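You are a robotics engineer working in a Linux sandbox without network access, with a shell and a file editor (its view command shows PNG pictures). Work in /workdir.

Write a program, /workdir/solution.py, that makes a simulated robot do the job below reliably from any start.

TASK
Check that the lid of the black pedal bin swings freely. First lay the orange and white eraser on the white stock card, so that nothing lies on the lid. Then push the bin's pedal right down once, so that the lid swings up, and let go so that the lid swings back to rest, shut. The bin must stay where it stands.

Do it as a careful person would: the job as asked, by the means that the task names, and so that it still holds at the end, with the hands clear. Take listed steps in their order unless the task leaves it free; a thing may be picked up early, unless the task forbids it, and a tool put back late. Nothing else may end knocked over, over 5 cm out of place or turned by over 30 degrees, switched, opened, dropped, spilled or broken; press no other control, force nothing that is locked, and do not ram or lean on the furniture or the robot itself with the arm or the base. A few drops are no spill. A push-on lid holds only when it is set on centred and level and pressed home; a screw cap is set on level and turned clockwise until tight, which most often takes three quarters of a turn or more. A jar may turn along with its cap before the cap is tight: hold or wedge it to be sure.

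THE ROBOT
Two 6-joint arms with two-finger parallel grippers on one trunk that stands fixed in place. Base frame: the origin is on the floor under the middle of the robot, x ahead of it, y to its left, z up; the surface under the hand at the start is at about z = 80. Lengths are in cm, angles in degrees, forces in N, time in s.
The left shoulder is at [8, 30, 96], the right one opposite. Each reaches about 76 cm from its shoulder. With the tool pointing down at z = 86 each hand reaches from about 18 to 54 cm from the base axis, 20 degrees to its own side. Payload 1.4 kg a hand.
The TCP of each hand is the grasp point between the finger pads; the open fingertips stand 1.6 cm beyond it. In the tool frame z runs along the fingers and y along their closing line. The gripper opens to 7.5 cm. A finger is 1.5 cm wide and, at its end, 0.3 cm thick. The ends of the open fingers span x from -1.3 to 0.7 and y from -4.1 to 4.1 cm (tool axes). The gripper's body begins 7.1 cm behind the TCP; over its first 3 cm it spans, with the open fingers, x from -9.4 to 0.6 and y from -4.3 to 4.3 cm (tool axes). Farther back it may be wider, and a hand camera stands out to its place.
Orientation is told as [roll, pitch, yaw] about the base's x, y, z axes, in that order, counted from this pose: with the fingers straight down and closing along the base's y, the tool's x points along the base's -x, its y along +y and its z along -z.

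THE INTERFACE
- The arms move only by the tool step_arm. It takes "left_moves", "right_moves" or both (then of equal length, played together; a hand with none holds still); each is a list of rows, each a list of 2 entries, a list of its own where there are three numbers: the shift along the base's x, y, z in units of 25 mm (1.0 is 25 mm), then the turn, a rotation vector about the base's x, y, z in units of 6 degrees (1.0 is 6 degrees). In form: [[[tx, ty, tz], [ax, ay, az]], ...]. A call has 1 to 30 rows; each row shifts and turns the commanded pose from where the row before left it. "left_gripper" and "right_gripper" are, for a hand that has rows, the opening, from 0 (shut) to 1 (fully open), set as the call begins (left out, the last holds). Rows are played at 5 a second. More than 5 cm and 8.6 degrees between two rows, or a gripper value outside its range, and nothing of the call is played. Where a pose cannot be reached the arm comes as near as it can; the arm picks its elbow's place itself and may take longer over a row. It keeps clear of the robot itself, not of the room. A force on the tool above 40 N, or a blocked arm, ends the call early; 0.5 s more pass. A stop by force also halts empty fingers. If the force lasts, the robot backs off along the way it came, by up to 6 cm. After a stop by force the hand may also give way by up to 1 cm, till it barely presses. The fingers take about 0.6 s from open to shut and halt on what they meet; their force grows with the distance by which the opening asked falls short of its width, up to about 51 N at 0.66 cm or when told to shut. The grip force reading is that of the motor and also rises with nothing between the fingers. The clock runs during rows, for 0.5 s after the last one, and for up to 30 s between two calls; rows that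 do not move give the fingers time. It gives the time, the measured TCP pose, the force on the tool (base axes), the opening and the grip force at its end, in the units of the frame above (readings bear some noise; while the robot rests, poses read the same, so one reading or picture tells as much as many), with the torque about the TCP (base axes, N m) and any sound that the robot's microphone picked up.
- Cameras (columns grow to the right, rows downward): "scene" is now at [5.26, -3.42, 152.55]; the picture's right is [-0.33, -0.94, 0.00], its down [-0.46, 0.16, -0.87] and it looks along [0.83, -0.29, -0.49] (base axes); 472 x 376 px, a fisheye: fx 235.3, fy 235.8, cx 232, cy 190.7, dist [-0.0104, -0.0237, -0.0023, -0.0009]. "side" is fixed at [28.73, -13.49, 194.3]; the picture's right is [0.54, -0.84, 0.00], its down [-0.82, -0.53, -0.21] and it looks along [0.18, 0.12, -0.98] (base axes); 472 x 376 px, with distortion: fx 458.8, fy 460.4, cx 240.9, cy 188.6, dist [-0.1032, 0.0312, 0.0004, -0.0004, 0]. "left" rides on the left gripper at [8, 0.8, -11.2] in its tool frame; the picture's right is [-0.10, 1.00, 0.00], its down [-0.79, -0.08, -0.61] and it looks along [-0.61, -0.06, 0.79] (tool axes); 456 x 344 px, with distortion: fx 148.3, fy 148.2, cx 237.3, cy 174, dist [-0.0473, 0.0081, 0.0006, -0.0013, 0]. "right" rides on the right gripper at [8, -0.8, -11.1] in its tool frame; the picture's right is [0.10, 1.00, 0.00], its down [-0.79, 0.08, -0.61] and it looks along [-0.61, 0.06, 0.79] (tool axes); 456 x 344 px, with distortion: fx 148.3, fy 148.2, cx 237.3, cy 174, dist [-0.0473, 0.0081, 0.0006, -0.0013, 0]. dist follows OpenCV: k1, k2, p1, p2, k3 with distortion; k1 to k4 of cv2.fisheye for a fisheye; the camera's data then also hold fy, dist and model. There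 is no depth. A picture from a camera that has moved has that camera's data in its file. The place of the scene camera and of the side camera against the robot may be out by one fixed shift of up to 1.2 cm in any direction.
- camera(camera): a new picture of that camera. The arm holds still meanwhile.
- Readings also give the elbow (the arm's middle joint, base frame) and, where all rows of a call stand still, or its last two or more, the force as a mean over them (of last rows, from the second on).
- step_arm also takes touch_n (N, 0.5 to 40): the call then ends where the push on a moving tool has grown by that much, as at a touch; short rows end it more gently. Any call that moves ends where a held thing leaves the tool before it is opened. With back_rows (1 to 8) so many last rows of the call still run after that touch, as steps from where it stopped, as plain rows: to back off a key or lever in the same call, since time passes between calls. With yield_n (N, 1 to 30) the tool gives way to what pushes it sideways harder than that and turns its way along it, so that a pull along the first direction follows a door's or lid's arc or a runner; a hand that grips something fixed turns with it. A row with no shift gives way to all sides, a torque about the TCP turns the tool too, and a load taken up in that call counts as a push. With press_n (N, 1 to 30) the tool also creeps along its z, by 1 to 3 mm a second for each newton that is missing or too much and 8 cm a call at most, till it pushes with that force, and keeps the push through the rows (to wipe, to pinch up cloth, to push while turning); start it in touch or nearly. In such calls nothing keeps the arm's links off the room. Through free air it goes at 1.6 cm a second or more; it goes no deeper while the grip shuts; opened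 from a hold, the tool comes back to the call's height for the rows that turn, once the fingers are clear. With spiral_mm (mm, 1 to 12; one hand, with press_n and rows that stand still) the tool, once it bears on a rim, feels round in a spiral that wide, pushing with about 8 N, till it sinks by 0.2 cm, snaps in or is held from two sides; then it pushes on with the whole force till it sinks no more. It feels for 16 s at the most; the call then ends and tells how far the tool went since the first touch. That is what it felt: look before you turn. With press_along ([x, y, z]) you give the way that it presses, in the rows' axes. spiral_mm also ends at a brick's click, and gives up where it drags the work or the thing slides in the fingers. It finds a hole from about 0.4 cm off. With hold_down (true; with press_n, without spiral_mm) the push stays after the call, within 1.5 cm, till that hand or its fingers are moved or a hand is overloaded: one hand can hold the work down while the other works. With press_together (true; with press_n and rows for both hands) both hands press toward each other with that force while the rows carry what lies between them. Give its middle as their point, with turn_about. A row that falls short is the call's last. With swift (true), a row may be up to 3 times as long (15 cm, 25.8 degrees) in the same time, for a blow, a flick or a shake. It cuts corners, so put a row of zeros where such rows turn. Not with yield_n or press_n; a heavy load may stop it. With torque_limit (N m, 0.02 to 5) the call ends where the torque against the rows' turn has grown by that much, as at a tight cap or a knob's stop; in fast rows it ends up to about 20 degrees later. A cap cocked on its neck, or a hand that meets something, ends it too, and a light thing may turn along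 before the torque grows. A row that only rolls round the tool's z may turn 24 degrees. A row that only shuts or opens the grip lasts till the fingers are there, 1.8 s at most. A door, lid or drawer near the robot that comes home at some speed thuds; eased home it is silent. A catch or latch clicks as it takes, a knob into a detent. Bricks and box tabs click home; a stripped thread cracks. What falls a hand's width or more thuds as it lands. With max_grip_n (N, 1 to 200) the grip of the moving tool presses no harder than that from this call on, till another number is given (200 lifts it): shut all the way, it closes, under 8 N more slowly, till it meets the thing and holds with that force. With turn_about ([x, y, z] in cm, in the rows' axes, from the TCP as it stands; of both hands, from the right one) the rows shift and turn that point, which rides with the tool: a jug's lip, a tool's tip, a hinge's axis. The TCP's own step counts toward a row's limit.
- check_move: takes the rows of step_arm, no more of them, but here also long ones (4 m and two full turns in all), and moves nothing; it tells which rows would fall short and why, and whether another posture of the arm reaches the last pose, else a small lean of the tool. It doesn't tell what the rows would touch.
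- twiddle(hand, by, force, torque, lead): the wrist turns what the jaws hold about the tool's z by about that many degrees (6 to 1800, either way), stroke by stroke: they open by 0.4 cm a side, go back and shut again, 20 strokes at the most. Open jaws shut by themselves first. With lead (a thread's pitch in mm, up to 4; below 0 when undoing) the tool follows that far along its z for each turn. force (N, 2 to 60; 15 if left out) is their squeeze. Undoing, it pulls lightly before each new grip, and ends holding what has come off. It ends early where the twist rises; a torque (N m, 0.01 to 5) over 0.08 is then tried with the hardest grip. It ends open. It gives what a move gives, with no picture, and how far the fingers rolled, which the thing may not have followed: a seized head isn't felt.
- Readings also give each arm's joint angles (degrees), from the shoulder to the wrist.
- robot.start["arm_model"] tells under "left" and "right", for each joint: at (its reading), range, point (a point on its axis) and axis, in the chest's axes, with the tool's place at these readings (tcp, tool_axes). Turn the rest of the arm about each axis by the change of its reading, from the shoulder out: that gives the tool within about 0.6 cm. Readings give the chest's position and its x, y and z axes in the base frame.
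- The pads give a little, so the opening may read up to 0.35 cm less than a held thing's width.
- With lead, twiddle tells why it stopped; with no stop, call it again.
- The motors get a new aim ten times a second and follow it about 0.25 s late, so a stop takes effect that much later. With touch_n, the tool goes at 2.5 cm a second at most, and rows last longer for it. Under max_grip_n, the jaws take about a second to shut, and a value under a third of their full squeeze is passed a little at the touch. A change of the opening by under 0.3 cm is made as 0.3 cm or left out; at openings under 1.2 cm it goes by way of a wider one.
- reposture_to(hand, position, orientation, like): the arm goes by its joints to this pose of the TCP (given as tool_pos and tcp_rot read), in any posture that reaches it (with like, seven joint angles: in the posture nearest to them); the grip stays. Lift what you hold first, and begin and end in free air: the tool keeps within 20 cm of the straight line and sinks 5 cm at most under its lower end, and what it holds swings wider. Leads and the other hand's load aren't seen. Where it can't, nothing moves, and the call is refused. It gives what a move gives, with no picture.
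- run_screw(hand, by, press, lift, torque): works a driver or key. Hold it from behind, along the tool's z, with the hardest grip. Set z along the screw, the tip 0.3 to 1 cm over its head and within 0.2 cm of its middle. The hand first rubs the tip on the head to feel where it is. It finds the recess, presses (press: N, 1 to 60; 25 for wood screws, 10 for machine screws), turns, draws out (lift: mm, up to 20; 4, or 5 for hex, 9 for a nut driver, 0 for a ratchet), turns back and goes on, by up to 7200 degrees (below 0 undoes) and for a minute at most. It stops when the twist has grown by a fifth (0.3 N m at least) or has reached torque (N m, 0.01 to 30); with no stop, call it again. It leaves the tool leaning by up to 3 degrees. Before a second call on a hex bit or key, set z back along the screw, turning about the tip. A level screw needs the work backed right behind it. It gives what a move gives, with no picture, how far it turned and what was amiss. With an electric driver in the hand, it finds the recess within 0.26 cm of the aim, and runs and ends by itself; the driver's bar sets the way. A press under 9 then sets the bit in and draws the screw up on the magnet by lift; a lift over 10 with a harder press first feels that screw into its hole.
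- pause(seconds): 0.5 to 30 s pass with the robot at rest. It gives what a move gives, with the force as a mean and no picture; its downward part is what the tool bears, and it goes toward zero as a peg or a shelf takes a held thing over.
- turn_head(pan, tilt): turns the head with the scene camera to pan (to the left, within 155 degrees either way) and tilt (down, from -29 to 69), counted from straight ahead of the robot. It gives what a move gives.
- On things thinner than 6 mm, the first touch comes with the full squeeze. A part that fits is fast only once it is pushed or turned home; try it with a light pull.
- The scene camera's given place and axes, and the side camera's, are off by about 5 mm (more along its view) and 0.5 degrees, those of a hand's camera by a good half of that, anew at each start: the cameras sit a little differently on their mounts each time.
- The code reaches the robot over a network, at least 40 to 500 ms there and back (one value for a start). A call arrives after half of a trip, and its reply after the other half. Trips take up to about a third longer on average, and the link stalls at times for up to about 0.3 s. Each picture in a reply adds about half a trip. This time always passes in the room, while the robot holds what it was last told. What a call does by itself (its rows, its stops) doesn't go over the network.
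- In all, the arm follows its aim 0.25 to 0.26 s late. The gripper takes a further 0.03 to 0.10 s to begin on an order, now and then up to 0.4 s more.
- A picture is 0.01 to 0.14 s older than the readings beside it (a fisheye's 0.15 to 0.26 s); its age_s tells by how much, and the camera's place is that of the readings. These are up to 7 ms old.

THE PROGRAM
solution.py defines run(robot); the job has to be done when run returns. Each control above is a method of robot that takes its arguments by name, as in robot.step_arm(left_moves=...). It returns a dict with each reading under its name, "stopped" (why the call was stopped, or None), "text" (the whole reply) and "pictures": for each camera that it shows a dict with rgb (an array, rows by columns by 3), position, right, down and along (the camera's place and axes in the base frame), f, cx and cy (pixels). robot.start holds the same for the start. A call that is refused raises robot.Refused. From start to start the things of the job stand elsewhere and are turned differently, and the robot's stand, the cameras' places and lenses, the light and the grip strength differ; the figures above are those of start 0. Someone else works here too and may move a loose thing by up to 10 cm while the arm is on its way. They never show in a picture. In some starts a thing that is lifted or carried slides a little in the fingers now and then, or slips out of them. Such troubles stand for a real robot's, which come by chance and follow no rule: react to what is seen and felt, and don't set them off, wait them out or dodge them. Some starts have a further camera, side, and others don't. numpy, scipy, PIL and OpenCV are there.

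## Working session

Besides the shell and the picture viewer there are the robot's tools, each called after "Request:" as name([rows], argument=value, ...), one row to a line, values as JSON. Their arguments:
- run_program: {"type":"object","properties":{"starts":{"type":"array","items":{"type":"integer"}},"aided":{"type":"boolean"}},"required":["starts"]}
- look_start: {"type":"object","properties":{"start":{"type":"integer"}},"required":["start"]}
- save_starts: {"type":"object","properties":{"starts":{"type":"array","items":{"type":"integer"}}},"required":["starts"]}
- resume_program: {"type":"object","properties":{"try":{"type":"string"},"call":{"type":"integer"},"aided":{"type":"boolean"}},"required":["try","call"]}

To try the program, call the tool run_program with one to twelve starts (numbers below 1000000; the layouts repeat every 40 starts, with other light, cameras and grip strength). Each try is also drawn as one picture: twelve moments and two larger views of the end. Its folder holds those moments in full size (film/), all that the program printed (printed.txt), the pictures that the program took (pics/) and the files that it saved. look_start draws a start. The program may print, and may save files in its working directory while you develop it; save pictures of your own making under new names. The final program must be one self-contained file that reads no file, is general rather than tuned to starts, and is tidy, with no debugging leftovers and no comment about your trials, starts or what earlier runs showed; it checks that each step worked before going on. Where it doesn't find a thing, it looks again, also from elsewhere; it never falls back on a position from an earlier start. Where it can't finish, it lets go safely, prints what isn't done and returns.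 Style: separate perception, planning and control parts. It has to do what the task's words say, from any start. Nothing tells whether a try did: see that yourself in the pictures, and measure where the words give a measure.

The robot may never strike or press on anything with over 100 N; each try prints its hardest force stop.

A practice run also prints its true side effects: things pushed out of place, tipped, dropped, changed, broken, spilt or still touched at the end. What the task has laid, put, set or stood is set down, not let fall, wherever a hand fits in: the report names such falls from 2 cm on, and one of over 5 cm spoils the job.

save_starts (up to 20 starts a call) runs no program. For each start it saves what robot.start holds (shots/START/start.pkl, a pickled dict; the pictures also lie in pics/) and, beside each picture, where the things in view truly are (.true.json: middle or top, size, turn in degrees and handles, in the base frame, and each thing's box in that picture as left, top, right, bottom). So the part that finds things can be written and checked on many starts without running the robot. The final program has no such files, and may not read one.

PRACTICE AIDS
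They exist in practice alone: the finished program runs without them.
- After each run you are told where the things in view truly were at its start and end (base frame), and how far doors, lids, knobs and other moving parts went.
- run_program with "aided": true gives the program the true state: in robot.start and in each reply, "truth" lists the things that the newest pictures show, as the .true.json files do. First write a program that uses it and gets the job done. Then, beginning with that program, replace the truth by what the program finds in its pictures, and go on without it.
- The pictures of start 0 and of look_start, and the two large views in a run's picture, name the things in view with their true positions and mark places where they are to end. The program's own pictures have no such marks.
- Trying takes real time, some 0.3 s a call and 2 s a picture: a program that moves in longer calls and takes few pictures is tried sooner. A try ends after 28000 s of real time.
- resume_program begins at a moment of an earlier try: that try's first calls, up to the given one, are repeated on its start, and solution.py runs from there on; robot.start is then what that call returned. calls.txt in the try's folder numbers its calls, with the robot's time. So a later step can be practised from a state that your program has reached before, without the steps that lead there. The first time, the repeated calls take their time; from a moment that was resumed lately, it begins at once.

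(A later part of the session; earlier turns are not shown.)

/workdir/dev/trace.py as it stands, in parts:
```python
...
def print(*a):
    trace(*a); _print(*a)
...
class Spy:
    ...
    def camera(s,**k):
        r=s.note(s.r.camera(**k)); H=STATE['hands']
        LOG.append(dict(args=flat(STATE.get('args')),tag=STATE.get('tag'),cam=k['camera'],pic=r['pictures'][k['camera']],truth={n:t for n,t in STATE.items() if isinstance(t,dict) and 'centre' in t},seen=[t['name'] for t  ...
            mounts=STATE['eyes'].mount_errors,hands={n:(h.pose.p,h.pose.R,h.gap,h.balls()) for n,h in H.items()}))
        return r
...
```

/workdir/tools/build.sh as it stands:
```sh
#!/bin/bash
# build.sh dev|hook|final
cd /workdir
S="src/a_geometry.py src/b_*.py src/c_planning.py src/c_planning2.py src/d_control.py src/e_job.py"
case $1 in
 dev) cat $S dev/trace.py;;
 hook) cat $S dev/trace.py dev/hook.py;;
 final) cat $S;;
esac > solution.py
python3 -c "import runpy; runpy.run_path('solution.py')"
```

View /workdir/view/ends.png

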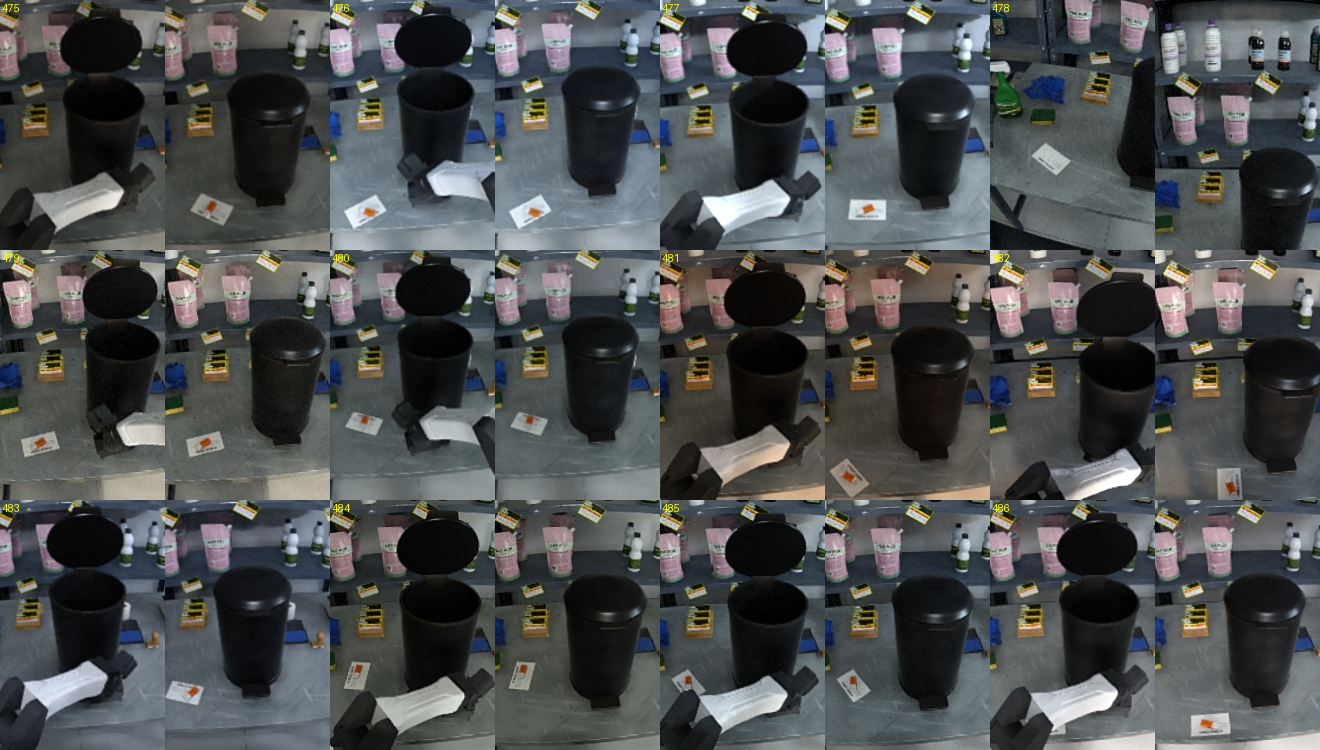

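```bash
cd /workdir; cat src/e_job.py
```

```text
# ======================================================================================
# The job
# ======================================================================================

ERASER_ROUNDS, SAME_TROUBLE, MOST_RIGHTINGS = 30, 4, 14
PEDAL_ROUNDS = 3
PEDAL_BELOW, PEDAL_ABOVE = 3.0, 2.2
ROLLING_HEIGHT = 3.5
RELAY_COST = 0.5
RELAY_OFFSETS = np.array([17, 21, 25, 30, 35])
NEAT_OVERHANG, MOST_OVERHANG = 0.3, 1.2
LID_UP, LID_SHUT = 40, 15


class Job:
    def __init__(self, robot):
        self.hands = {side: Hand(robot, side) for side in ("left", "right")}
        self.eyes = Eyes(robot, self.hands)
        self.table_front = min(hand.pose.p[0] for hand in self.hands.values())
        self.scene = None
        self.held = None
        self.laid = None
        self.face_up = True
        self.rightings = 0
        self.missed = []
        self.failed_placings = 0
        self.layings = 0
        self.lid_as_seen = {}

    def planner(self, side, bin_=None, gap=FULL_GAP):
        other = self.hands["left" if side == "right" else "right"]
        return Planner(self.hands[side].arm, bin_ or self.scene.bin, other.balls(), gap)

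    def travel(self, hand, goal, bin_=None, opening=None, pace=3.0):
        gap = hand.gap if opening is None else opening * FULL_GAP
        table_front = self.table_front if self.held else -np.inf
        route = goal and self.planner(hand.side, bin_, gap).route(hand.pose, goal, table_front)
        if not route:
            raise Setback(f"the {hand.side} arm finds no clear way")
        hand.move(route, pace, opening=opening)

    def rise(self, hand, bin_=None):
        """Takes the hand up from a surface, at first in the plane of its fingers."""
        planner, heading = self.planner(hand.side, bin_), heading_of(np.cross(hand.pose.R[:, 1], UP))
        poses = [planner.above(hand.pose, heading, height) for height in (READY_HEIGHT, HOVER_HEIGHT)]
        hand.move([pose for pose in poses if pose] or [hand.pose.shifted(4 * (UP - level(heading)))], pace=1.5)

    def withdraw(self):
        """Takes the empty hands back, clear of the things and out of the head's view of them."""
        for hand in self.hands.values():
            if np.linalg.norm(hand.pose.p - hand.arm.rest.p) < 3 or (self.held and self.held.side == hand.side):
                continue
            if self.scene:
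                self.travel(hand, hand.arm.rest)
            else:
                hand.move([hand.pose.shifted(6 * UP), hand.arm.rest])

    def find_things(self):
        """From above first; what doesn't show from there is sought with each hand's camera."""
        self.withdraw()
        scene = self.eyes.survey(self.laid)
        for hand in self.hands.values():
            if not (scene.card and scene.eraser):
                self.travel(hand, self.planner(hand.side, scene.bin).peek(), scene.bin, opening=1.0)
                scene = self.eyes.look_around(hand, scene)
                self.travel(hand, hand.arm.rest, scene.bin)
        if not (scene.card and scene.eraser):
            raise Setback(f"the {'card' if scene.eraser else 'eraser'} isn't to be seen")
        self.scene = scene

    # ---- Laying the eraser on the card

    def lay_eraser(self, overhang=NEAT_OVERHANG):
        """Moves the eraser till it is seen on the card. For a far card, one arm leaves it for the other."""
        troubles = []
        for _ in range(ERASER_ROUNDS):
            try:
                if self.held is None:
                    self.find_things()
                    if not (self.laid or is_on_lid(self.scene.eraser)):
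                        self.face_up = None
                    if self.is_laid(overhang if self.layings < 2 else MOST_OVERHANG):
                        return
                    self.pick_up(self.choose_grasp())
                if self.held and self.may_be_tipped():
                    self.set_down_for_rolling()
                elif self.held:
                    self.set_down()
            except Setback as setback:
                if self.held and not self.still_holds():
                    self.held = self.face_up = None
                elif troubles.count(str(setback)) + 1 == SAME_TROUBLE:
                    raise
                else:
                    troubles.append(str(setback))
                print(f"Trying again: {setback}.")
        raise Setback("the eraser isn't seen on the card")

    def is_laid(self, overhang):
        eraser = self.scene.eraser
        return not (is_on_lid(eraser) or self.may_be_tipped()) and margin_on_card(eraser, self.scene.card) > -overhang

    def may_be_tipped(self):
        """After a fall the eraser may lie any way up, till its print has been seen."""
        return not self.face_up and self.rightings < MOST_RIGHTINGS

    def still_holds(self):
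        return self.hands[self.held.side].gap > ERASER_SIZE[2] - 0.4

    def check_hold(self):
        if not self.still_holds():
            raise Setback("the eraser slipped out of the fingers")

    def scene_for(self, side):
        """The scene as that arm reckons places, as far as its camera has shown that yet."""
        if is_on_lid(self.scene.eraser) and side in self.lid_as_seen:
            return self.scene.with_bin(self.lid_as_seen[side])
        return self.scene

    def choose_grasp(self):
        def like_missed(grasp):
            return sum(0.4 for miss in self.missed
                       if miss.hold.side == grasp.hold.side and np.linalg.norm(miss.pose.p - grasp.pose.p) < 4
                       and abs(wrap(miss.heading - grasp.heading)) < 20)

        options = []
        for side in self.hands:
            scene = self.scene_for(side)
            grasp = self.planner(side, scene.bin).grasp(scene.eraser, like_missed)
            if grasp:
                placing = self.placing_on_card(grasp.hold)
                relay_cost = 1.0 + RELAY_COST if is_on_lid(scene.eraser) else 10.0
                cost = grasp.cost + (0.4 * placing.cost if placing else relay_cost)
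                far_side = self.card_side() * self.hands[side].arm.base[1] < 0
                options.append((cost + 3.0 * (far_side and self.may_be_tipped()), grasp))
        if not options:
            self.lid_as_seen.clear()
            raise Setback("no arm reaches the eraser")
        return min(options, key=lambda option: option[0])[1]

    def pick_up(self, grasp):
        """Takes the eraser. Where there is no safe grasp of it, or it is tipped, only turns it for the next round."""
        hand, scene = self.hands[grasp.hold.side], self.scene_for(grasp.hold.side)
        self.missed.append(grasp)
        orange = self.eyes.orange_from_above() if is_on_lid(scene.eraser) else None
        if orange:
            self.travel(hand, self.planner(hand.side, scene.bin).lookout(grasp, self.eyes.head_place), scene.bin, 1.0)
            scene = self.eyes.look_at_lid(hand, self.scene)
            self.eyes.check_unmoved(orange)
            grasp = self.regrasp(hand, scene)
        try:
            for height, leeway in ((HOVER_HEIGHT, 4.0), (READY_HEIGHT, 2.0)):
                for _ in range(3):
                    goal = self.planner(hand.side, scene.bin).above(grasp.pose, grasp.heading, height)
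                    self.travel(hand, goal, scene.bin, opening=1.0)
                    scene = self.eyes.look_at_eraser(hand, scene)
                    if self.face_up is None and not is_on_lid(scene.eraser):
                        self.face_up = self.eyes.sees_print(hand, scene)
                    planned, grasp = grasp, self.regrasp(hand, scene)
                    if (np.linalg.norm(turn_between(planned.pose.R, grasp.pose.R)) < 15
                            and np.linalg.norm(planned.pose.p - grasp.pose.p) < leeway):
                        break
                else:
                    raise Setback("the looks at the eraser don't agree")
            hand.steer(self.planner(hand.side, scene.bin).above(grasp.pose, grasp.heading, READY_HEIGHT))
            if orange:
                self.eyes.check_unmoved(orange)
            self.straddle_eraser(hand, grasp)
            if grasp.sweep.any():
                hand.sweep(grasp.sweep)
            elif grasp.roll:
                self.roll_eraser(hand, grasp)
            else:
                self.close_on(hand, grasp.hold)
        finally:
            if np.linalg.norm(hand.pose.p - scene.eraser.p) < HOVER_HEIGHT:
                self.rise(hand, scene.bin)
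        if self.held:
            self.check_hold()
        if self.held or grasp.roll:
            self.missed.pop()

    def regrasp(self, hand, scene):
        """The grasp for the eraser as the hand's camera has just shown it, with little turning of the hand.

        A tipped eraser is rolled, if it lies where it was set down for that.
        """
        def turning(other):
            return 0.025 * np.linalg.norm(turn_between(other.pose.R, hand.pose.R))

        if is_on_lid(scene.eraser):
            self.lid_as_seen[hand.side] = scene.bin
        planner, grasp = self.planner(hand.side, scene.bin), None
        if self.may_be_tipped() and self.laid and np.linalg.norm(scene.eraser.p - self.laid.p) < 5:
            grasp = planner.rolling_grasp(scene.eraser, self.laid.p)
        grasp = grasp or planner.grasp(scene.eraser, turning)
        if grasp is None:
            raise Setback(f"the {hand.side} arm doesn't reach the eraser")
        return grasp

    def straddle_eraser(self, hand, grasp):
        hand.move([hand.corrected(grasp.pose.shifted(1.1 * UP))], pace=0.7)
        if hand.land(grasp.pose.p[2], hand.lag) > (0.9 if is_on_lid(self.scene.eraser) else 1.5):
            raise Setback("the fingers didn't get down beside the eraser")

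    def close_on(self, hand, hold):
        """Shuts gently first, and firmly only on what is as wide as the eraser."""
        self.laid = None
        for force in (GENTLE_GRIP, FIRM_GRIP):
            hand.grip(0.0, force)
            gap = hand.gap
            if np.abs(gap + 0.05 - ERASER_SIZE).min() > 0.45 or hold.endwise != (gap > ERASER_SIZE[:2].mean()):
                hand.grip(1.0)
                raise Setback(f"the fingers shut to {gap:.1f} cm, which isn't the eraser")
        self.held = hold
        if hand.gap < ERASER_SIZE[1:].mean():
            self.face_up = False

    def roll_eraser(self, hand, grasp):
        """Lifts the eraser just clear of the table, leans the other way, and sets it down again."""
        self.close_on(hand, grasp.hold)
        self.face_up = None
        self.rightings += 1
        hand.move([pose.shifted(ROLLING_HEIGHT * UP) for pose in (hand.pose, grasp.roll.poses[0])], pace=1.5)
        self.check_hold()
        self.lower(hand, grasp.roll)

    def placing_on_card(self, hold, like=None):
        def cost(placing):
            margin = margin_on_card(placing.eraser, self.scene.card)
            change = abs(wrap(placing.heading - like.heading)) + abs(placing.lean - like.lean) if like else 0
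            off_middle = np.linalg.norm((placing.eraser.p - self.scene.card.p)[:2])
            return 0.8 * shortfall(margin, 1.6) + 0.2 * off_middle + 0.01 * change if margin > 0.3 else np.inf

        spots = self.scene.card.to_base([[along, 0, 0] for along in (-2.2, 0, 2.2)])
        return self.planner(hold.side).placing(hold, spots, cost)

    def card_side(self):
        return np.sign(self.scene.card.p[1] - self.scene.bin.p[1])

    def placing_for_relay(self, extra_cost=lambda placing: 0.0):
        """On a bare part of the table, on the card's side of the bin, where the arm on that side reaches too."""
        def cost(placing):
            spot = placing.eraser.p
            from_bin, from_card = (np.linalg.norm(spot - thing.p) for thing in (self.scene.bin, self.scene.card))
            return (2 * self.eyes.clutter_at(spot) + 0.15 * shortfall(from_bin, 25) + 0.5 * shortfall(from_card, 13)
                    + extra_cost(placing))

        sideways = self.scene.bin.p[1] + self.card_side() * RELAY_OFFSETS
        spots = grid(self.table_front + np.array([3, 8]), sideways, [TABLE_Z])
        placing = self.planner(self.held.side).placing(self.held, spots, cost)
        if placing is None:
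            raise Setback("there is no place for the eraser")
        return placing

    def set_down_for_rolling(self):
        """Where the arm on the card's side can look at the eraser and roll it."""
        def cost(placing):
            grasp = planner.rolling_grasp(placing.eraser, placing.eraser.p)
            return min(5.0, grasp.cost) if grasp else 5.0

        planner = self.planner("left" if self.card_side() > 0 else "right")
        self.rightings += 1
        self.release_on(self.hands[self.held.side], self.placing_for_relay(cost))

    def set_down(self):
        """On the card; on the table where this arm doesn't get it there."""
        hand = self.hands[self.held.side]
        placing = self.placing_on_card(self.held) if self.failed_placings < 2 else None
        self.failed_placings += 1
        for _ in range(3):
            if placing is None:
                break
            self.carry(hand, placing, HOVER_HEIGHT)
            card = self.scene.card
            self.scene, self.held = self.eyes.look_at_card(hand, self.scene, self.held)
            placing = self.placing_on_card(self.held, like=placing)
            if np.linalg.norm(self.scene.card.p - card.p) < 2.5:
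                break
        self.release_on(hand, placing or self.placing_for_relay())
        self.failed_placings = 0
        self.layings += placing is not None

    def carry(self, hand, placing, height):
        self.travel(hand, self.planner(hand.side).above(placing.poses[0], placing.heading, height), pace=2.5)
        self.check_hold()

    def release_on(self, hand, placing):
        if np.linalg.norm(hand.pose.p - placing.poses[0].p) > HOVER_HEIGHT + 3:
            self.carry(hand, placing, HOVER_HEIGHT)
        self.carry(hand, placing, READY_HEIGHT + 1)
        try:
            self.lower(hand, placing)
        finally:
            self.rise(hand)

    def lower(self, hand, placing):
        """Lowers the eraser in a loose grip, in which it can turn till it lies flat, and lets go of it."""
        hand.move([hand.corrected(placing.poses[0].shifted(1.6 * UP))], pace=0.7)
        free_lag = max(hand.lag, 0.0)
        hand.nudge(-0.8 * UP)
        self.laid = placing.eraser
        hand.grip(0.0, LOOSE_GRIP)
        start = hand.aimed.p - placing.poses[0].p
        hand.move([Pose(pose.p + start, hand.aimed.R) for pose in placing.poses[1:]], pace=0.5, rest=0)
        hand.land(placing.poses[-1].p[2], free_lag, touch=1.2, keep=0.1)
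        self.held = None
        hand.grip(min(1.0, (hand.gap + 2.4) / FULL_GAP))

    # ---- Working the pedal

    def work_pedal(self):
        """Pushes the pedal right down and lets go. It starts afresh only as long as the pedal hasn't moved."""
        for _ in range(PEDAL_ROUNDS):
            try:
                hand, way_back = self.reach_pedal()
            except Setback as setback:
                print(f"Trying again: {setback}.")
                self.find_things()
                continue
            try:
                travel = hand.press(PEDAL_TRAVEL)
                angle = self.eyes.lid_angle()
            finally:
                hand.move(way_back[:1], pace=0.25)
                hand.move(way_back[1:])
                self.withdraw()
            if angle > LID_UP and travel > PEDAL_TRAVEL - 0.6:
                return
            if angle > LID_SHUT or travel > 1.0:
                raise Setback(f"the pedal went down {travel:.1f} cm and the lid rose {angle} degrees")
        raise Setback("the pedal didn't move")

    def reach_pedal(self):
        """Sets shut fingertips on the pedal; returns the hand and the poses that it came by.

        The camera tells the pedal's height only roughly, so any touch that is well above the table counts.
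        """
        options = [(*press, side) for side in self.hands if (press := self.planner(side).press())]
        if not options:
            raise Setback("no arm reaches the pedal")
        _, pose, side = min(options, key=lambda option: option[0])
        hand, bin_, back = self.hands[side], self.scene.bin, -pose.R[:, 2]
        self.travel(hand, pose.shifted(HOVER_HEIGHT * back - 2 * level(bin_.yaw + 180)), opening=0.0)
        way_back = [hand.aimed]
        try:
            for offset, seen_before in ((3.5 * back, False), (READY_HEIGHT * UP, True)):
                seen = self.eyes.look_at_pedal(hand, bin_, seen_before)
                if seen is None:
                    raise Setback("the hand's camera doesn't make out the pedal")
                axes, bin_ = seen.R @ bin_.R.T @ pose.R, seen
                pose = Pose(pedal_spot(bin_) - axes @ SHUT_TIP, axes)
                hand.steer(pose.shifted(offset))
            way_back.insert(0, hand.aimed)
            hand.move([hand.corrected(pose.shifted(1.0 * UP))], pace=0.7)
            if not -PEDAL_BELOW < hand.land(pose.p[2], hand.lag, depth=PEDAL_BELOW) < PEDAL_ABOVE:
                raise Setback("the fingers didn't meet the pedal")
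        except Setback:
            hand.move(way_back)
            raise
        return hand, way_back

    # ---- The end

    def check_end(self):
        if self.eyes.lid_angle() > LID_SHUT:
            raise Setback("the lid didn't swing shut")
        self.lay_eraser(MOST_OVERHANG)

    def let_go(self):
        """Sets down what is held and takes the hands clear."""
        if self.held:
            self.release_on(self.hands[self.held.side], self.placing_for_relay())
        self.withdraw()


def run(robot):
    job = Job(robot)
    steps = [("lay the eraser on the card", job.lay_eraser),
             ("push the pedal right down and let go", job.work_pedal),
             ("see the lid shut and the eraser in place", job.check_end)]
    for number, (_, step) in enumerate(steps):
        try:
            step()
        except (Setback, robot.Refused) as trouble:
            print(f"Not done: {'; '.join(name for name, _ in steps[number:])} ({trouble}).")
            try:
                job.let_go()
            except (Setback, robot.Refused) as further:
                print(f"The hands aren't clear: {further}.")
            return
    print("Done: the eraser lies on the card, and the lid swung up and fell shut again.")
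```

```bash
cd /workdir; python3 - <<'E'
from PIL import Image
d='runs/042_start478/'
fs=['pics/010_right.png','pics/014_right.png','pics/017_right.png','pics/020_scene.png','pics/021_side.png','pics/038_side.png']
W=Image.new('RGB',(3*472,2*376))
for i,f in enumerate(fs): W.paste(Image.open(d+f),((i%3)*472,(i//3)*376))
W.save('view/g.png')
E
```

```text
(no output)
```

View /workdir/view/g.png

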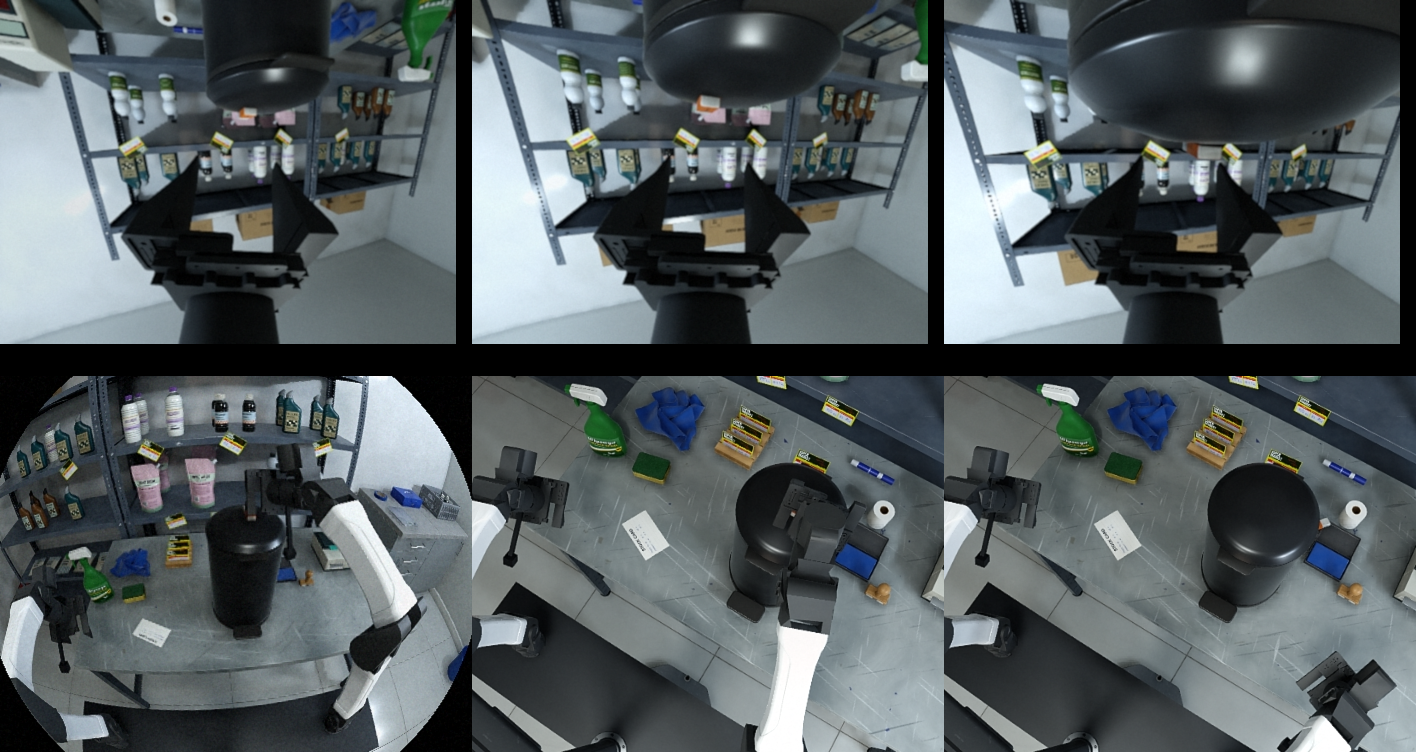

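```bash
cd /workdir; tools/build.sh dev; cat dev/trace.py; cat tools/tr.sh
```

```text
# ---- development only
import pickle, traceback, time as _time
LOG=[]; STATE={}; MOVES=[]; NO_SIDE=False
_print=print
def trace(*a):
    with open('trace.txt','a') as f: _print(*a,file=f)
def print(*a):
    trace(*a); _print(*a)
def T(n):
    return STATE.get(n)
def flat(x):
    if isinstance(x,Pose): return ('P',x.p,x.R)
    if isinstance(x,Scene): return ('S',flat(x.bin),flat(x.card),flat(x.eraser))
    if isinstance(x,Hold): return ('H',x.side,x.lean,x.ahead,x.yaw)
    if isinstance(x,tuple): return list(x)
    if isinstance(x,list): return [flat(y) for y in x]
    return x
class Spy:
    def __init__(s,robot):
        s.r=robot; s.start=dict(robot.start)
        if NO_SIDE: s.start['pictures']={k:v for k,v in robot.start['pictures'].items() if k!='side'}
        s.Refused=robot.Refused; s.note(robot.start)
    def note(s,r):
        for t in r.get('truth') or []: STATE[t['name']]=t
        if 'time' in r: STATE['time']=r['time']
        return r
    def step_arm(s,**k):
        r=s.note(s.r.step_arm(**k)); STATE['calls']=STATE.get('calls',0)+1
        if r['stopped'] or r.get('heard') or 'out of reach' in r['text']: trace('   !!',r['time'],r['stopped'],r.get('heard'),[l for l in r['text'].split('\n') if 'reach' in l])
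        return r
    def turn_head(s,**k): return s.note(s.r.turn_head(**k))
    def pause(s,**k): return s.note(s.r.pause(**k))
    def camera(s,**k):
        r=s.note(s.r.camera(**k)); H=STATE['hands']
        LOG.append(dict(args=flat(STATE.get('args')),tag=STATE.get('tag'),cam=k['camera'],pic=r['pictures'][k['camera']],truth={n:t for n,t in STATE.items() if isinstance(t,dict) and 'centre' in t},seen=[t['name'] for t in r.get('truth') or []],
            mounts=STATE['eyes'].mount_errors,hands={n:(h.pose.p,h.pose.R,h.gap,h.balls()) for n,h in H.items()}))
        return r
def er():
    t=T('eraser'); return f"E{t['centre']} y{t['yaw']} t{t['tilt']}" if t else ''
def cd():
    t=T('stock card'); return f" C{t['centre'][:2]} y{t['yaw']}" if t else ''
def traced(cls,name,fmt):
    f=getattr(cls,name)
    def g(s,*a,**k):
        STATE['tag']=name if cls.__name__.endswith('Eyes') else STATE.get('tag')
        if cls.__name__=='Eyes': STATE['args']=[x for x in a if not isinstance(x,Hand)]
        r=f(s,*a,**k); m=fmt(s,r,*a)
        if m is not None: trace(f"{STATE.get('time',0):6.1f} {name}",m)
        return r
    setattr(cls,name,g)
def gs(g): return f"{g.hold.side} c{g.cost:.1f} h{g.heading:.0f} l{g.hold.lean} a{g.hold.ahead:.1f} {'L' if g.hold.endwise else 'W'}{' SWEEP' if g.sweep.any() else ''} {g.pose.p.round(1)}"
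def ps(p): return p and f"{p.p.round(1)} y{p.yaw:.0f}"
def hs(h): return f"{h.pose.p} lag{(h.pose.p-h.aimed.p).round(1)} F{h.force.round()} gap {h.gap}"
traced(Job,'choose_grasp',lambda s,r:gs(r)+f" skew {wrap(r.heading-s.scene.eraser.yaw,180):.0f}")
traced(Hand,'sweep',lambda s,r,w:hs(s)+' '+er())
traced(Job,'straddle_eraser',lambda s,r,h,g:gs(g))
traced(Job,'lower',lambda s,r,h,p:f"h{p.heading:.0f} l{p.lean} c{p.cost:.1f} {p.eraser.p.round(1)} "+er()+cd())
traced(Job,'rise',lambda s,r,h,*a:f"gap {h.gap} "+er())
traced(Hand,'land',lambda s,r,h,fl,**k:f"{r:.2f} free {fl:.1f} "+hs(s)+' '+er())
traced(Hand,'grip',lambda s,r,*a:f"{a} gap {s.gap} "+er())
traced(Hand,'press',lambda s,r,*a:f"{r:.2f} "+hs(s)+f" pedal {(T('pedal') or {}).get('now')}")
traced(Eyes,'survey',lambda s,r,*a:f"bin {ps(r.bin)} card {ps(r.card)} er {ps(r.eraser)} "+er()+cd())
traced(Eyes,'look_around',lambda s,r,*a:f"card {ps(r.card)} er {ps(r.eraser)} "+er()+cd())
def _o(s,r):
    b=STATE.get('orange0') or r
    if traceback.extract_stack()[-3].name!='check_unmoved': STATE['orange0']=b=r
    return ' '.join(f"{len(n)*a:.1f}/{(np.linalg.norm(n[:,None]-o,axis=2).min(1,initial=99)>0.8).sum()*a:.1f}" for (o,_),(n,a) in zip(b,r))+' '+er()
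traced(Eyes,'orange_from_above',_o)
for _n in('look_at_lid','look_at_eraser'): traced(Eyes,_n,lambda s,r,*a:f"bin turn {turn_between(turn_by(180*UP),r.bin.R).round(1)} er {ps(r.eraser)} "+er())
traced(Eyes,'look_at_card',lambda s,r,*a:f"card {ps(r[0].card)} tilt {r[1].lean-np.degrees(np.arccos(-a[0].pose.R[2,2])):.0f} a{r[1].ahead:.1f} "+er()+cd())
traced(Eyes,'look_at_pedal',lambda s,r,*a:r and f"{pedal_spot(r).round(1)} turn {turn_between(turn_by(180*UP),r.R).round(1)}")
traced(Eyes,'lid_angle',lambda s,r,*a:r)
_play=Hand.play
def _p(s,rows,*a,**k):
    try: _play(s,rows,*a,**k)
    finally: MOVES.append(dict(t=STATE.get('time'),side=s.side,aim=flat(s.aimed),pose=flat(s.pose),gap=s.gap,force=s.force,rows=len(rows),er=T('eraser'),card=T('stock card'),fn=[f.name for f in traceback.extract_stack()[-7:-1] if len(f.name)>2]))
Hand.play=_p
_init=Job.__init__
def _i(s,robot):
    _init(s,robot); STATE['hands']=s.hands; STATE['eyes']=s.eyes; trace('mounts',{k:v.round(2).tolist() for k,v in s.eyes.mount_errors.items()},'side' in robot.start['pictures'])
Job.__init__=_i
_run=run
def run(robot):
    try: _run(Spy(robot))
    finally:
        pickle.dump(LOG,open('log.pkl','wb')); pickle.dump(MOVES,open('moves.pkl','wb')); trace('time',STATE.get('time'),'calls',STATE.get('calls'))
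#!/bin/bash
# tr.sh run [head]
sed 's/  */ /g; s/\[ /[/g' runs/$1/trace.txt | cut -c1-${3:-190} | head -${2:-100}
```

Request:
run_program(starts=[478], aided=true)

```text
start 478: the program ran to its end; ended at 158 s after 88 calls; force stops 0; side effects: none; picture: runs/043_start478/film.png
truly, at the start (base frame, cm): eraser middle [55.2, -13.7, 119.3], turned 3.0 degrees; stock card middle [45.6, 23.7, 80.0], turned 65.0 degrees; pedal middle [41.5, -10.0, 83.9], turned to -0.0 degrees (shut 0.0, open 6.0); sponge middle [63.0, 33.0, 81.6]; pedal bin middle [55.0, -10.0, 97.2], turned -90.0 degrees; rubber stamp middle [63.0, -38.0, 83.9], turned -90.0 degrees; spray bottle middle [62.5, 48.0, 93.5], turned -70.0 degrees; ink pad middle [72.0, -29.0, 80.8], turned -90.0 degrees; spray bottle trigger middle [61.2, 51.4, 102.5], turned to -0.0 degrees (shut 0.0, open 20.0); pedal bin lid middle [54.9, -10.0, 116.3], turned to -0.0 degrees (shut 0.0, open 94.0); microfibre cloth middle [81.2, 37.7, 81.9], its own corners [[85.3, 48.1, 80.3], [90.8, 35.3, 80.3], [73.9, 30.5, 80.3], [81.5, 43.3, 84.5]], 32% lying open; label roll middle [83.0, -29.0, 83.1], turned -90.0 degrees; price card middle [80.3, 15.0, 84.4], turned -90.0 degrees; print key middle [71.2, -61.6, 85.2], slid to -0.0 (shut 0.0, open 0.3)
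truly, at the end (base frame, cm): eraser middle [46.1, 23.5, 80.7], turned 51.0 degrees; stock card middle [45.6, 23.7, 80.0], turned 65.0 degrees; pedal middle [41.5, -10.0, 83.9], turned to -0.0 degrees (shut 0.0, open 6.0); spray bottle trigger middle [61.2, 51.4, 102.5], turned to -0.0 degrees (shut 0.0, open 20.0); spray bottle middle [62.5, 48.0, 93.5], turned -70.0 degrees; rubber stamp middle [63.0, -38.0, 83.9], turned -90.0 degrees; sponge middle [63.0, 33.0, 81.6]; pedal bin middle [55.0, -10.0, 97.2], turned -90.0 degrees; pedal bin lid middle [54.9, -10.0, 116.3], turned to -0.0 degrees (shut 0.0, open 94.0); ink pad middle [72.0, -29.0, 80.8], turned -90.0 degrees
truly, parts that move: pedal turns from 0 (shut) to 6 (open) degrees: -0 at the start, -0 to 6.5 on the way, -0 at the end; spray bottle trigger turns from 0 (shut) to 20 (open) degrees: -0 at the start, -0 to -0 on the way, -0 at the end; pedal bin lid turns from 0 (shut) to 94 (open) degrees: -0 at the start, -0 to 42.2 on the way, -0 at the end; print key slides from 0 (shut) to 3 (open) mm: -0 at the start, -0 to -0 on the way, -0 at the end
Done: the eraser lies on the card, and the lid swung up and fell shut again.
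```

```bash
cd /workdir; tools/tr.sh 043_start478 40 220; cat src/d_control.py
```

```text
mounts {'left': [0.07, -0.34, -0.08], 'right': [0.13, -0.25, 0.15]} True
 8.6 survey bin [56. -9. 80.] y-179 card [46.2 24.8 80. ] y66 er [56.1 -13. 119.3] y-177 E[55.2, -13.7, 119.3] y3.0 t4 C[45.6, 23.7] y65.0
 8.6 choose_grasp right c0.7 h12 l65 a-0.1 W [55.5 -12.2 119.9] skew 9
 8.6 orange_from_above 5.8/0.0 12.1/0.0 E[55.2, -13.7, 119.3] y3.0 t4
 17.1 look_at_lid bin turn [-3.8 0.5 0.4] er [56.4 -14. 119. ] y-177 E[55.2, -13.7, 119.3] y3.0 t4
 17.1 orange_from_above 5.6/0.0 12.2/0.0 E[55.2, -13.7, 119.3] y3.0 t4
 23.0 look_at_eraser bin turn [-4.2 1.4 0.4] er [55.9 -14. 119.3] y-178 E[55.2, -13.7, 119.3] y3.0 t4
 26.3 look_at_eraser bin turn [-3.9 2.7 0.6] er [55.3 -14.2 119.1] y-178 E[55.2, -13.7, 119.3] y3.0 t4
 31.6 orange_from_above 2.5/0.0 2.2/0.0 E[55.2, -13.7, 119.3] y3.0 t4
 41.0 land 0.34 free -0.4 [53.53 -13.63 119.95] lag[-0. -0. 0.2] F[-3. -2. -4.] gap 7.49 E[55.2, -13.7, 119.3] y3.0 t4
 41.0 straddle_eraser right c0.9 h11 l68 a0.5 W [54. -13.4 119.6]
 47.8 grip (0.0, 9) gap 2.16 E[55.4, -13.3, 119.4] y11.0 t4
 50.6 grip (0.0, 25) gap 2.11 E[55.4, -13.3, 119.4] y11.0 t4
 53.4 rise gap 2.13 E[48.9, -14.6, 125.4] y11.0 t5
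 59.9 look_at_card card [45.9 24.1 80.5] y66 tilt 36 a2.0 E[45.1, 22.4, 87.8] y54.0 t36 C[45.6, 23.7] y65.0
 69.1 grip (0.0, 2) gap 2.16 E[45.5, 23.2, 83.3] y55.0 t41
 81.3 land 0.21 free 0.9 [44.85 22.78 82.15] lag[0.5 0.5 1. ] F[1. 0. 0.] gap 2.16 E[45.9, 23.7, 80.7] y53.0 t2
 84.3 grip (0.6080000000000001,) gap 4.55 E[46.1, 23.5, 80.7] y51.0 t0
 84.3 lower h54 l48 c1.6 [45.9 24.1 80.6] E[46.1, 23.5, 80.7] y51.0 t0 C[45.6, 23.7] y65.0
 86.9 rise gap 4.55 E[46.1, 23.5, 80.7] y51.0 t0
 92.8 survey bin [56. -9. 80.] y-180 card [46.2 24.8 80. ] y65 er [46.7 24.5 80.6] y-128 E[46.1, 23.5, 80.7] y51.0 t0 C[45.6, 23.7] y65.0
 101.5 look_at_pedal [40.6 -8.4 84.2] turn [0.9 4.2 -1.4]
 107.4 look_at_pedal [40.9 -8.2 84.4] turn [0.4 4.1 -1.5]
 117.6 land -0.28 free -0.1 [40.5 -8.2 85.66] lag[-0.2 -0.1 0.4] F[-3. 3. 0.] gap 0.0 E[46.1, 23.5, 80.7] y51.0 t0
 !! 135.8 None click []
 140.0 press 2.90 [40.47 -8.29 82.76] lag[-0.2 -0.2 5.5] F[-3. -2. 17.] gap 0.0 pedal 6.5
 140.0 lid_angle 66
 !! 147.3 None thud []
 157.1 lid_angle 3
 157.1 survey bin [56. -9. 80.] y-180 card [46.2 24.8 80. ] y65 er [46.7 24.5 80.6] y-128 E[46.1, 23.5, 80.7] y51.0 t0 C[45.6, 23.7] y65.0
Done: the eraser lies on the card, and the lid swung up and fell shut again.
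time 157.1 calls 65


# ======================================================================================
# Control
# ======================================================================================

SHIFT_UNIT, TURN_UNIT, MAX_ROWS = 2.5, 6.0, 30
STILL = [[0.0, 0.0, 0.0], [0.0, 0.0, 0.0]]
FIRM_GRIP, GENTLE_GRIP, LOOSE_GRIP = 25, 9, 2
HARD_TOUCH, MAX_PRESS = 9.0, 30.0
MOST_TRAIL = 2.3


class Hand:
    """Moves one hand. Keeps the pose that it was last aimed at, which the soft joints trail."""

    def __init__(self, robot, side):
        self.robot, self.side = robot, side
        self.arm = ArmModel(robot.start, side)
        self.read(robot.start)
        self.aimed = self.pose

    def read(self, reply):
        tilt = Rotation.from_euler("xyz", reply[f"{self.side}_tcp_rot"], degrees=True).as_matrix()
        self.pose = Pose(np.array(reply[f"{self.side}_tool_pos"], float), tilt @ TOOL_DOWN)
        self.gap = reply[f"{self.side}_finger_gap"]
        self.force = np.array(reply.get(f"{self.side}_mean force", reply[f"{self.side}_force"]), float)

    def play(self, rows, opening=None, **options):
        if opening is not None:
            options[f"{self.side}_gripper"] = opening
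        for first in range(0, len(rows), MAX_ROWS):
            reply = self.robot.step_arm(**{f"{self.side}_moves": rows[first:first + MAX_ROWS]}, **options)
            self.read(reply)
            if reply["stopped"] or "out of reach" in reply["text"]:
                self.aimed = self.pose
                raise Setback(f"the {self.side} arm stopped: {reply['stopped'] or 'out of reach'}")

    def move(self, poses, pace=3.0, rest=1, **options):
        """Aims at the poses in turn, at the pace in cm a row, and rests so many rows at each."""
        rows = []
        for pose in map(self.arm.within_reach, poses):
            shift, turn = pose.p - self.aimed.p, turn_between(self.aimed.R, pose.R)
            count = int(max(np.linalg.norm(shift), np.linalg.norm(turn) / 2.2) / pace) + 1
            rows += [[(shift / count / SHIFT_UNIT).tolist(), (turn / count / TURN_UNIT).tolist()]] * count
            rows += [STILL] * rest
            self.aimed = pose
        self.play(rows, **options)

    def nudge(self, shift, **options):
        self.move([self.aimed.shifted(shift)], pace=1.0, **options)

    def corrected(self, goal):
        """The aim that takes the hand from where it is to the goal, trailing as it does now."""
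        return Pose(self.aimed.p + goal.p - self.pose.p, goal.R @ self.pose.R.T @ self.aimed.R)

    def steer(self, goal, tolerance=0.25):
        """Brings the hand itself, not only its aim, to the goal."""
        for _ in range(3):
            if np.linalg.norm(self.aimed.p - self.pose.p) > MOST_TRAIL:
                raise Setback(f"something is in the {self.side} hand's way")
            if np.linalg.norm(goal.p - self.pose.p) < tolerance:
                break
            self.move([self.corrected(goal)], pace=1.0)

    @property
    def lag(self):
        """How far the hand is above its aim."""
        return self.pose.p[2] - self.aimed.p[2]

    def land(self, height, free_lag, touch=0.8, keep=0.5, depth=2.5):
        """Goes down till the hand rests lightly on something at about that height; returns how far above it.

        A touch shows as more lag than the hand had in free air; higher up, it must be a firm one. Where the arm is
        stiff, the force shows it sooner. The hand then eases off till it keeps only so much of that lag.
        """
        free_force = self.force[2]
        while self.pose.p[2] > height - depth:
            pressed, is_high = self.lag - free_lag, self.pose.p[2] > height + 0.5
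            if pressed > touch * (2.2 if is_high else 1) or (pressed > 0.7 and self.force[2] > free_force + HARD_TOUCH):
                self.nudge((pressed - keep) * UP)
                break
            self.nudge(-0.4 * UP)
        return self.pose.p[2] - height

    def sweep(self, way):
        """From resting on a surface, goes just over it along the way, and a little back."""
        over = self.aimed.shifted(0.9 * UP)
        self.move([over, over.shifted(way + 0.4 * unit(way)), over.shifted(way - 2 * unit(way))], pace=0.4, rest=2)

    def press(self, travel, step=0.5):
        """Pushes a sprung thing down from the touch on until it has gone that far and goes no farther."""
        heights = [self.pose.p[2]]
        while self.force[2] < MAX_PRESS and self.lag < 8.0:
            self.nudge(-step * UP, rest=2)
            heights.append(self.pose.p[2])
            gone = heights[0] - heights[-1]
            if gone > travel + 1.5 or (gone > travel - 0.6 and heights[-3] - heights[-1] < 0.2):
                break
        return heights[0] - heights[-1]

    def grip(self, opening, force=FIRM_GRIP):
        self.robot.step_arm(**{f"{self.side}_moves": [STILL], f"{self.side}_gripper": opening}, max_grip_n=force)
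        self.read(self.robot.pause(seconds=1.0))

    def balls(self):
        posture = self.arm.posture(self.pose, reserve=-5.0)
        body = self.arm.balls(posture, self.gap) if posture else self.arm.gripper_balls(self.pose, self.gap)
        return joined([body, self.arm.finger_balls(self.pose, self.gap)])
```

```bash
cd /workdir; cat > solution.py <<'E'
def run(robot):
    s = robot.start
    print(s['right_tool_pos'], s['right_tcp_rot'], s['right_finger_gap'], s['right_force'], s.get('heard'))
    for c in ('right', 'side', 'scene'):
        r = robot.camera(camera=c)
    for t in r.get('truth') or []:
        if t['name'] == 'eraser':
            print(t)
E
```

```text
(no output)
```

Request:
resume_program(try="042_start478", call=25, aided=true)

```text
start 478: the program ran to its end; ended at 43 s after 3 calls; force stops 0; side effects: eraser is still touched; picture: runs/044_start478/film.png
truly, at the start (base frame, cm): eraser middle [55.2, -13.7, 119.3], turned 3.0 degrees; stock card middle [45.6, 23.7, 80.0], turned 65.0 degrees; pedal middle [41.5, -10.0, 83.9], turned to -0.0 degrees (shut 0.0, open 6.0); sponge middle [63.0, 33.0, 81.6]; pedal bin middle [55.0, -10.0, 97.2], turned -90.0 degrees; rubber stamp middle [63.0, -38.0, 83.9], turned -90.0 degrees; spray bottle middle [62.5, 48.0, 93.5], turned -70.0 degrees; ink pad middle [72.0, -29.0, 80.8], turned -90.0 degrees; spray bottle trigger middle [61.2, 51.4, 102.5], turned to -0.0 degrees (shut 0.0, open 20.0); pedal bin lid middle [54.9, -10.0, 116.3], turned to -0.0 degrees (shut 0.0, open 94.0); microfibre cloth middle [81.2, 37.7, 81.9], its own corners [[85.3, 48.1, 80.3], [90.8, 35.3, 80.3], [73.9, 30.5, 80.3], [81.5, 43.3, 84.5]], 32% lying open; label roll middle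 [83.0, -29.0, 83.1], turned -90.0 degrees; price card middle [80.3, 15.0, 84.4], turned -90.0 degrees; print key middle [71.2, -61.6, 85.2], slid to -0.0 (shut 0.0, open 0.3)
truly, at the end (base frame, cm): eraser middle [55.9, -10.8, 119.5], turned 5.0 degrees; stock card middle [45.6, 23.7, 80.0], turned 65.0 degrees; pedal middle [41.5, -10.0, 83.9], turned to -0.0 degrees (shut 0.0, open 6.0); pedal bin lid middle [54.9, -10.0, 116.3], turned to -0.0 degrees (shut 0.0, open 94.0); pedal bin middle [55.0, -10.0, 97.2], turned -90.0 degrees; spray bottle trigger middle [61.2, 51.4, 102.5], turned to -0.0 degrees (shut 0.0, open 20.0); spray bottle middle [62.5, 48.0, 93.5], turned -70.0 degrees; sponge middle [63.0, 33.0, 81.6]
truly, parts that move: pedal turns from 0 (shut) to 6 (open) degrees: -0 at the start, -0 to -0 on the way, -0 at the end; spray bottle trigger turns from 0 (shut) to 20 (open) degrees: -0 at the start, -0 to -0 on the way, -0 at the end; pedal bin lid turns from 0 (shut) to 94 (open) degrees: -0 at the start, -0 to -0 on the way, -0 at the end; print key slides from 0 (shut) to 3 (open) mm: -0 at the start, -0 to -0 on the way, -0 at the end
[53.9, -13.66, 119.96] [2.8, -66.2, 9.0] 7.49 [-3.6, -1.7, -4.8] None
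{'name': 'eraser', 'centre': [55.9, -10.8, 119.5], 'size': [6.2, 2.2, 1.2], 'yaw': 5.0, 'tilt': 4, 'foot_top_z': [118.7, 120.3]}
```

Request:
resume_program(try="042_start478", call=17, aided=true)

```text
start 478: the program ran to its end; ended at 34 s after 3 calls; force stops 0; side effects: none; picture: runs/045_start478/film.png
truly, at the start (base frame, cm): eraser middle [55.2, -13.7, 119.3], turned 3.0 degrees; stock card middle [45.6, 23.7, 80.0], turned 65.0 degrees; pedal middle [41.5, -10.0, 83.9], turned to -0.0 degrees (shut 0.0, open 6.0); sponge middle [63.0, 33.0, 81.6]; pedal bin middle [55.0, -10.0, 97.2], turned -90.0 degrees; rubber stamp middle [63.0, -38.0, 83.9], turned -90.0 degrees; spray bottle middle [62.5, 48.0, 93.5], turned -70.0 degrees; ink pad middle [72.0, -29.0, 80.8], turned -90.0 degrees; spray bottle trigger middle [61.2, 51.4, 102.5], turned to -0.0 degrees (shut 0.0, open 20.0); pedal bin lid middle [54.9, -10.0, 116.3], turned to -0.0 degrees (shut 0.0, open 94.0); microfibre cloth middle [81.2, 37.7, 81.9], its own corners [[85.3, 48.1, 80.3], [90.8, 35.3, 80.3], [73.9, 30.5, 80.3], [81.5, 43.3, 84.5]], 32% lying open; label roll middle [83.0, -29.0, 83.1], turned -90.0 degrees; price card middle [80.3, 15.0, 84.4], turned -90.0 degrees; print key middle [71.2, -61.6, 85.2], slid to -0.0 (shut 0.0, open 0.3)
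truly, at the end (base frame, cm): eraser middle [55.8, -10.8, 119.5], turned 2.0 degrees; stock card middle [45.6, 23.7, 80.0], turned 65.0 degrees; pedal middle [41.5, -10.0, 83.9], turned to -0.0 degrees (shut 0.0, open 6.0); pedal bin lid middle [54.9, -10.0, 116.3], turned to -0.0 degrees (shut 0.0, open 94.0); spray bottle trigger middle [61.2, 51.4, 102.5], turned to -0.0 degrees (shut 0.0, open 20.0); spray bottle middle [62.5, 48.0, 93.5], turned -70.0 degrees; pedal bin middle [55.0, -10.0, 97.2], turned -90.0 degrees; sponge middle [63.0, 33.0, 81.6]
truly, parts that move: pedal turns from 0 (shut) to 6 (open) degrees: -0 at the start, -0 to -0 on the way, -0 at the end; spray bottle trigger turns from 0 (shut) to 20 (open) degrees: -0 at the start, -0 to -0 on the way, -0 at the end; pedal bin lid turns from 0 (shut) to 94 (open) degrees: -0 at the start, -0 to -0 on the way, -0 at the end; print key slides from 0 (shut) to 3 (open) mm: -0 at the start, -0 to -0 on the way, -0 at the end
[54.11, -13.59, 121.99] [2.6, -66.1, 9.1] 7.49 [-0.9, -0.6, -2.7] None
{'name': 'eraser', 'centre': [55.8, -10.8, 119.5], 'size': [6.2, 2.2, 1.2], 'yaw': 2.0, 'tilt': 4, 'foot_top_z': [118.7, 120.3]}
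```

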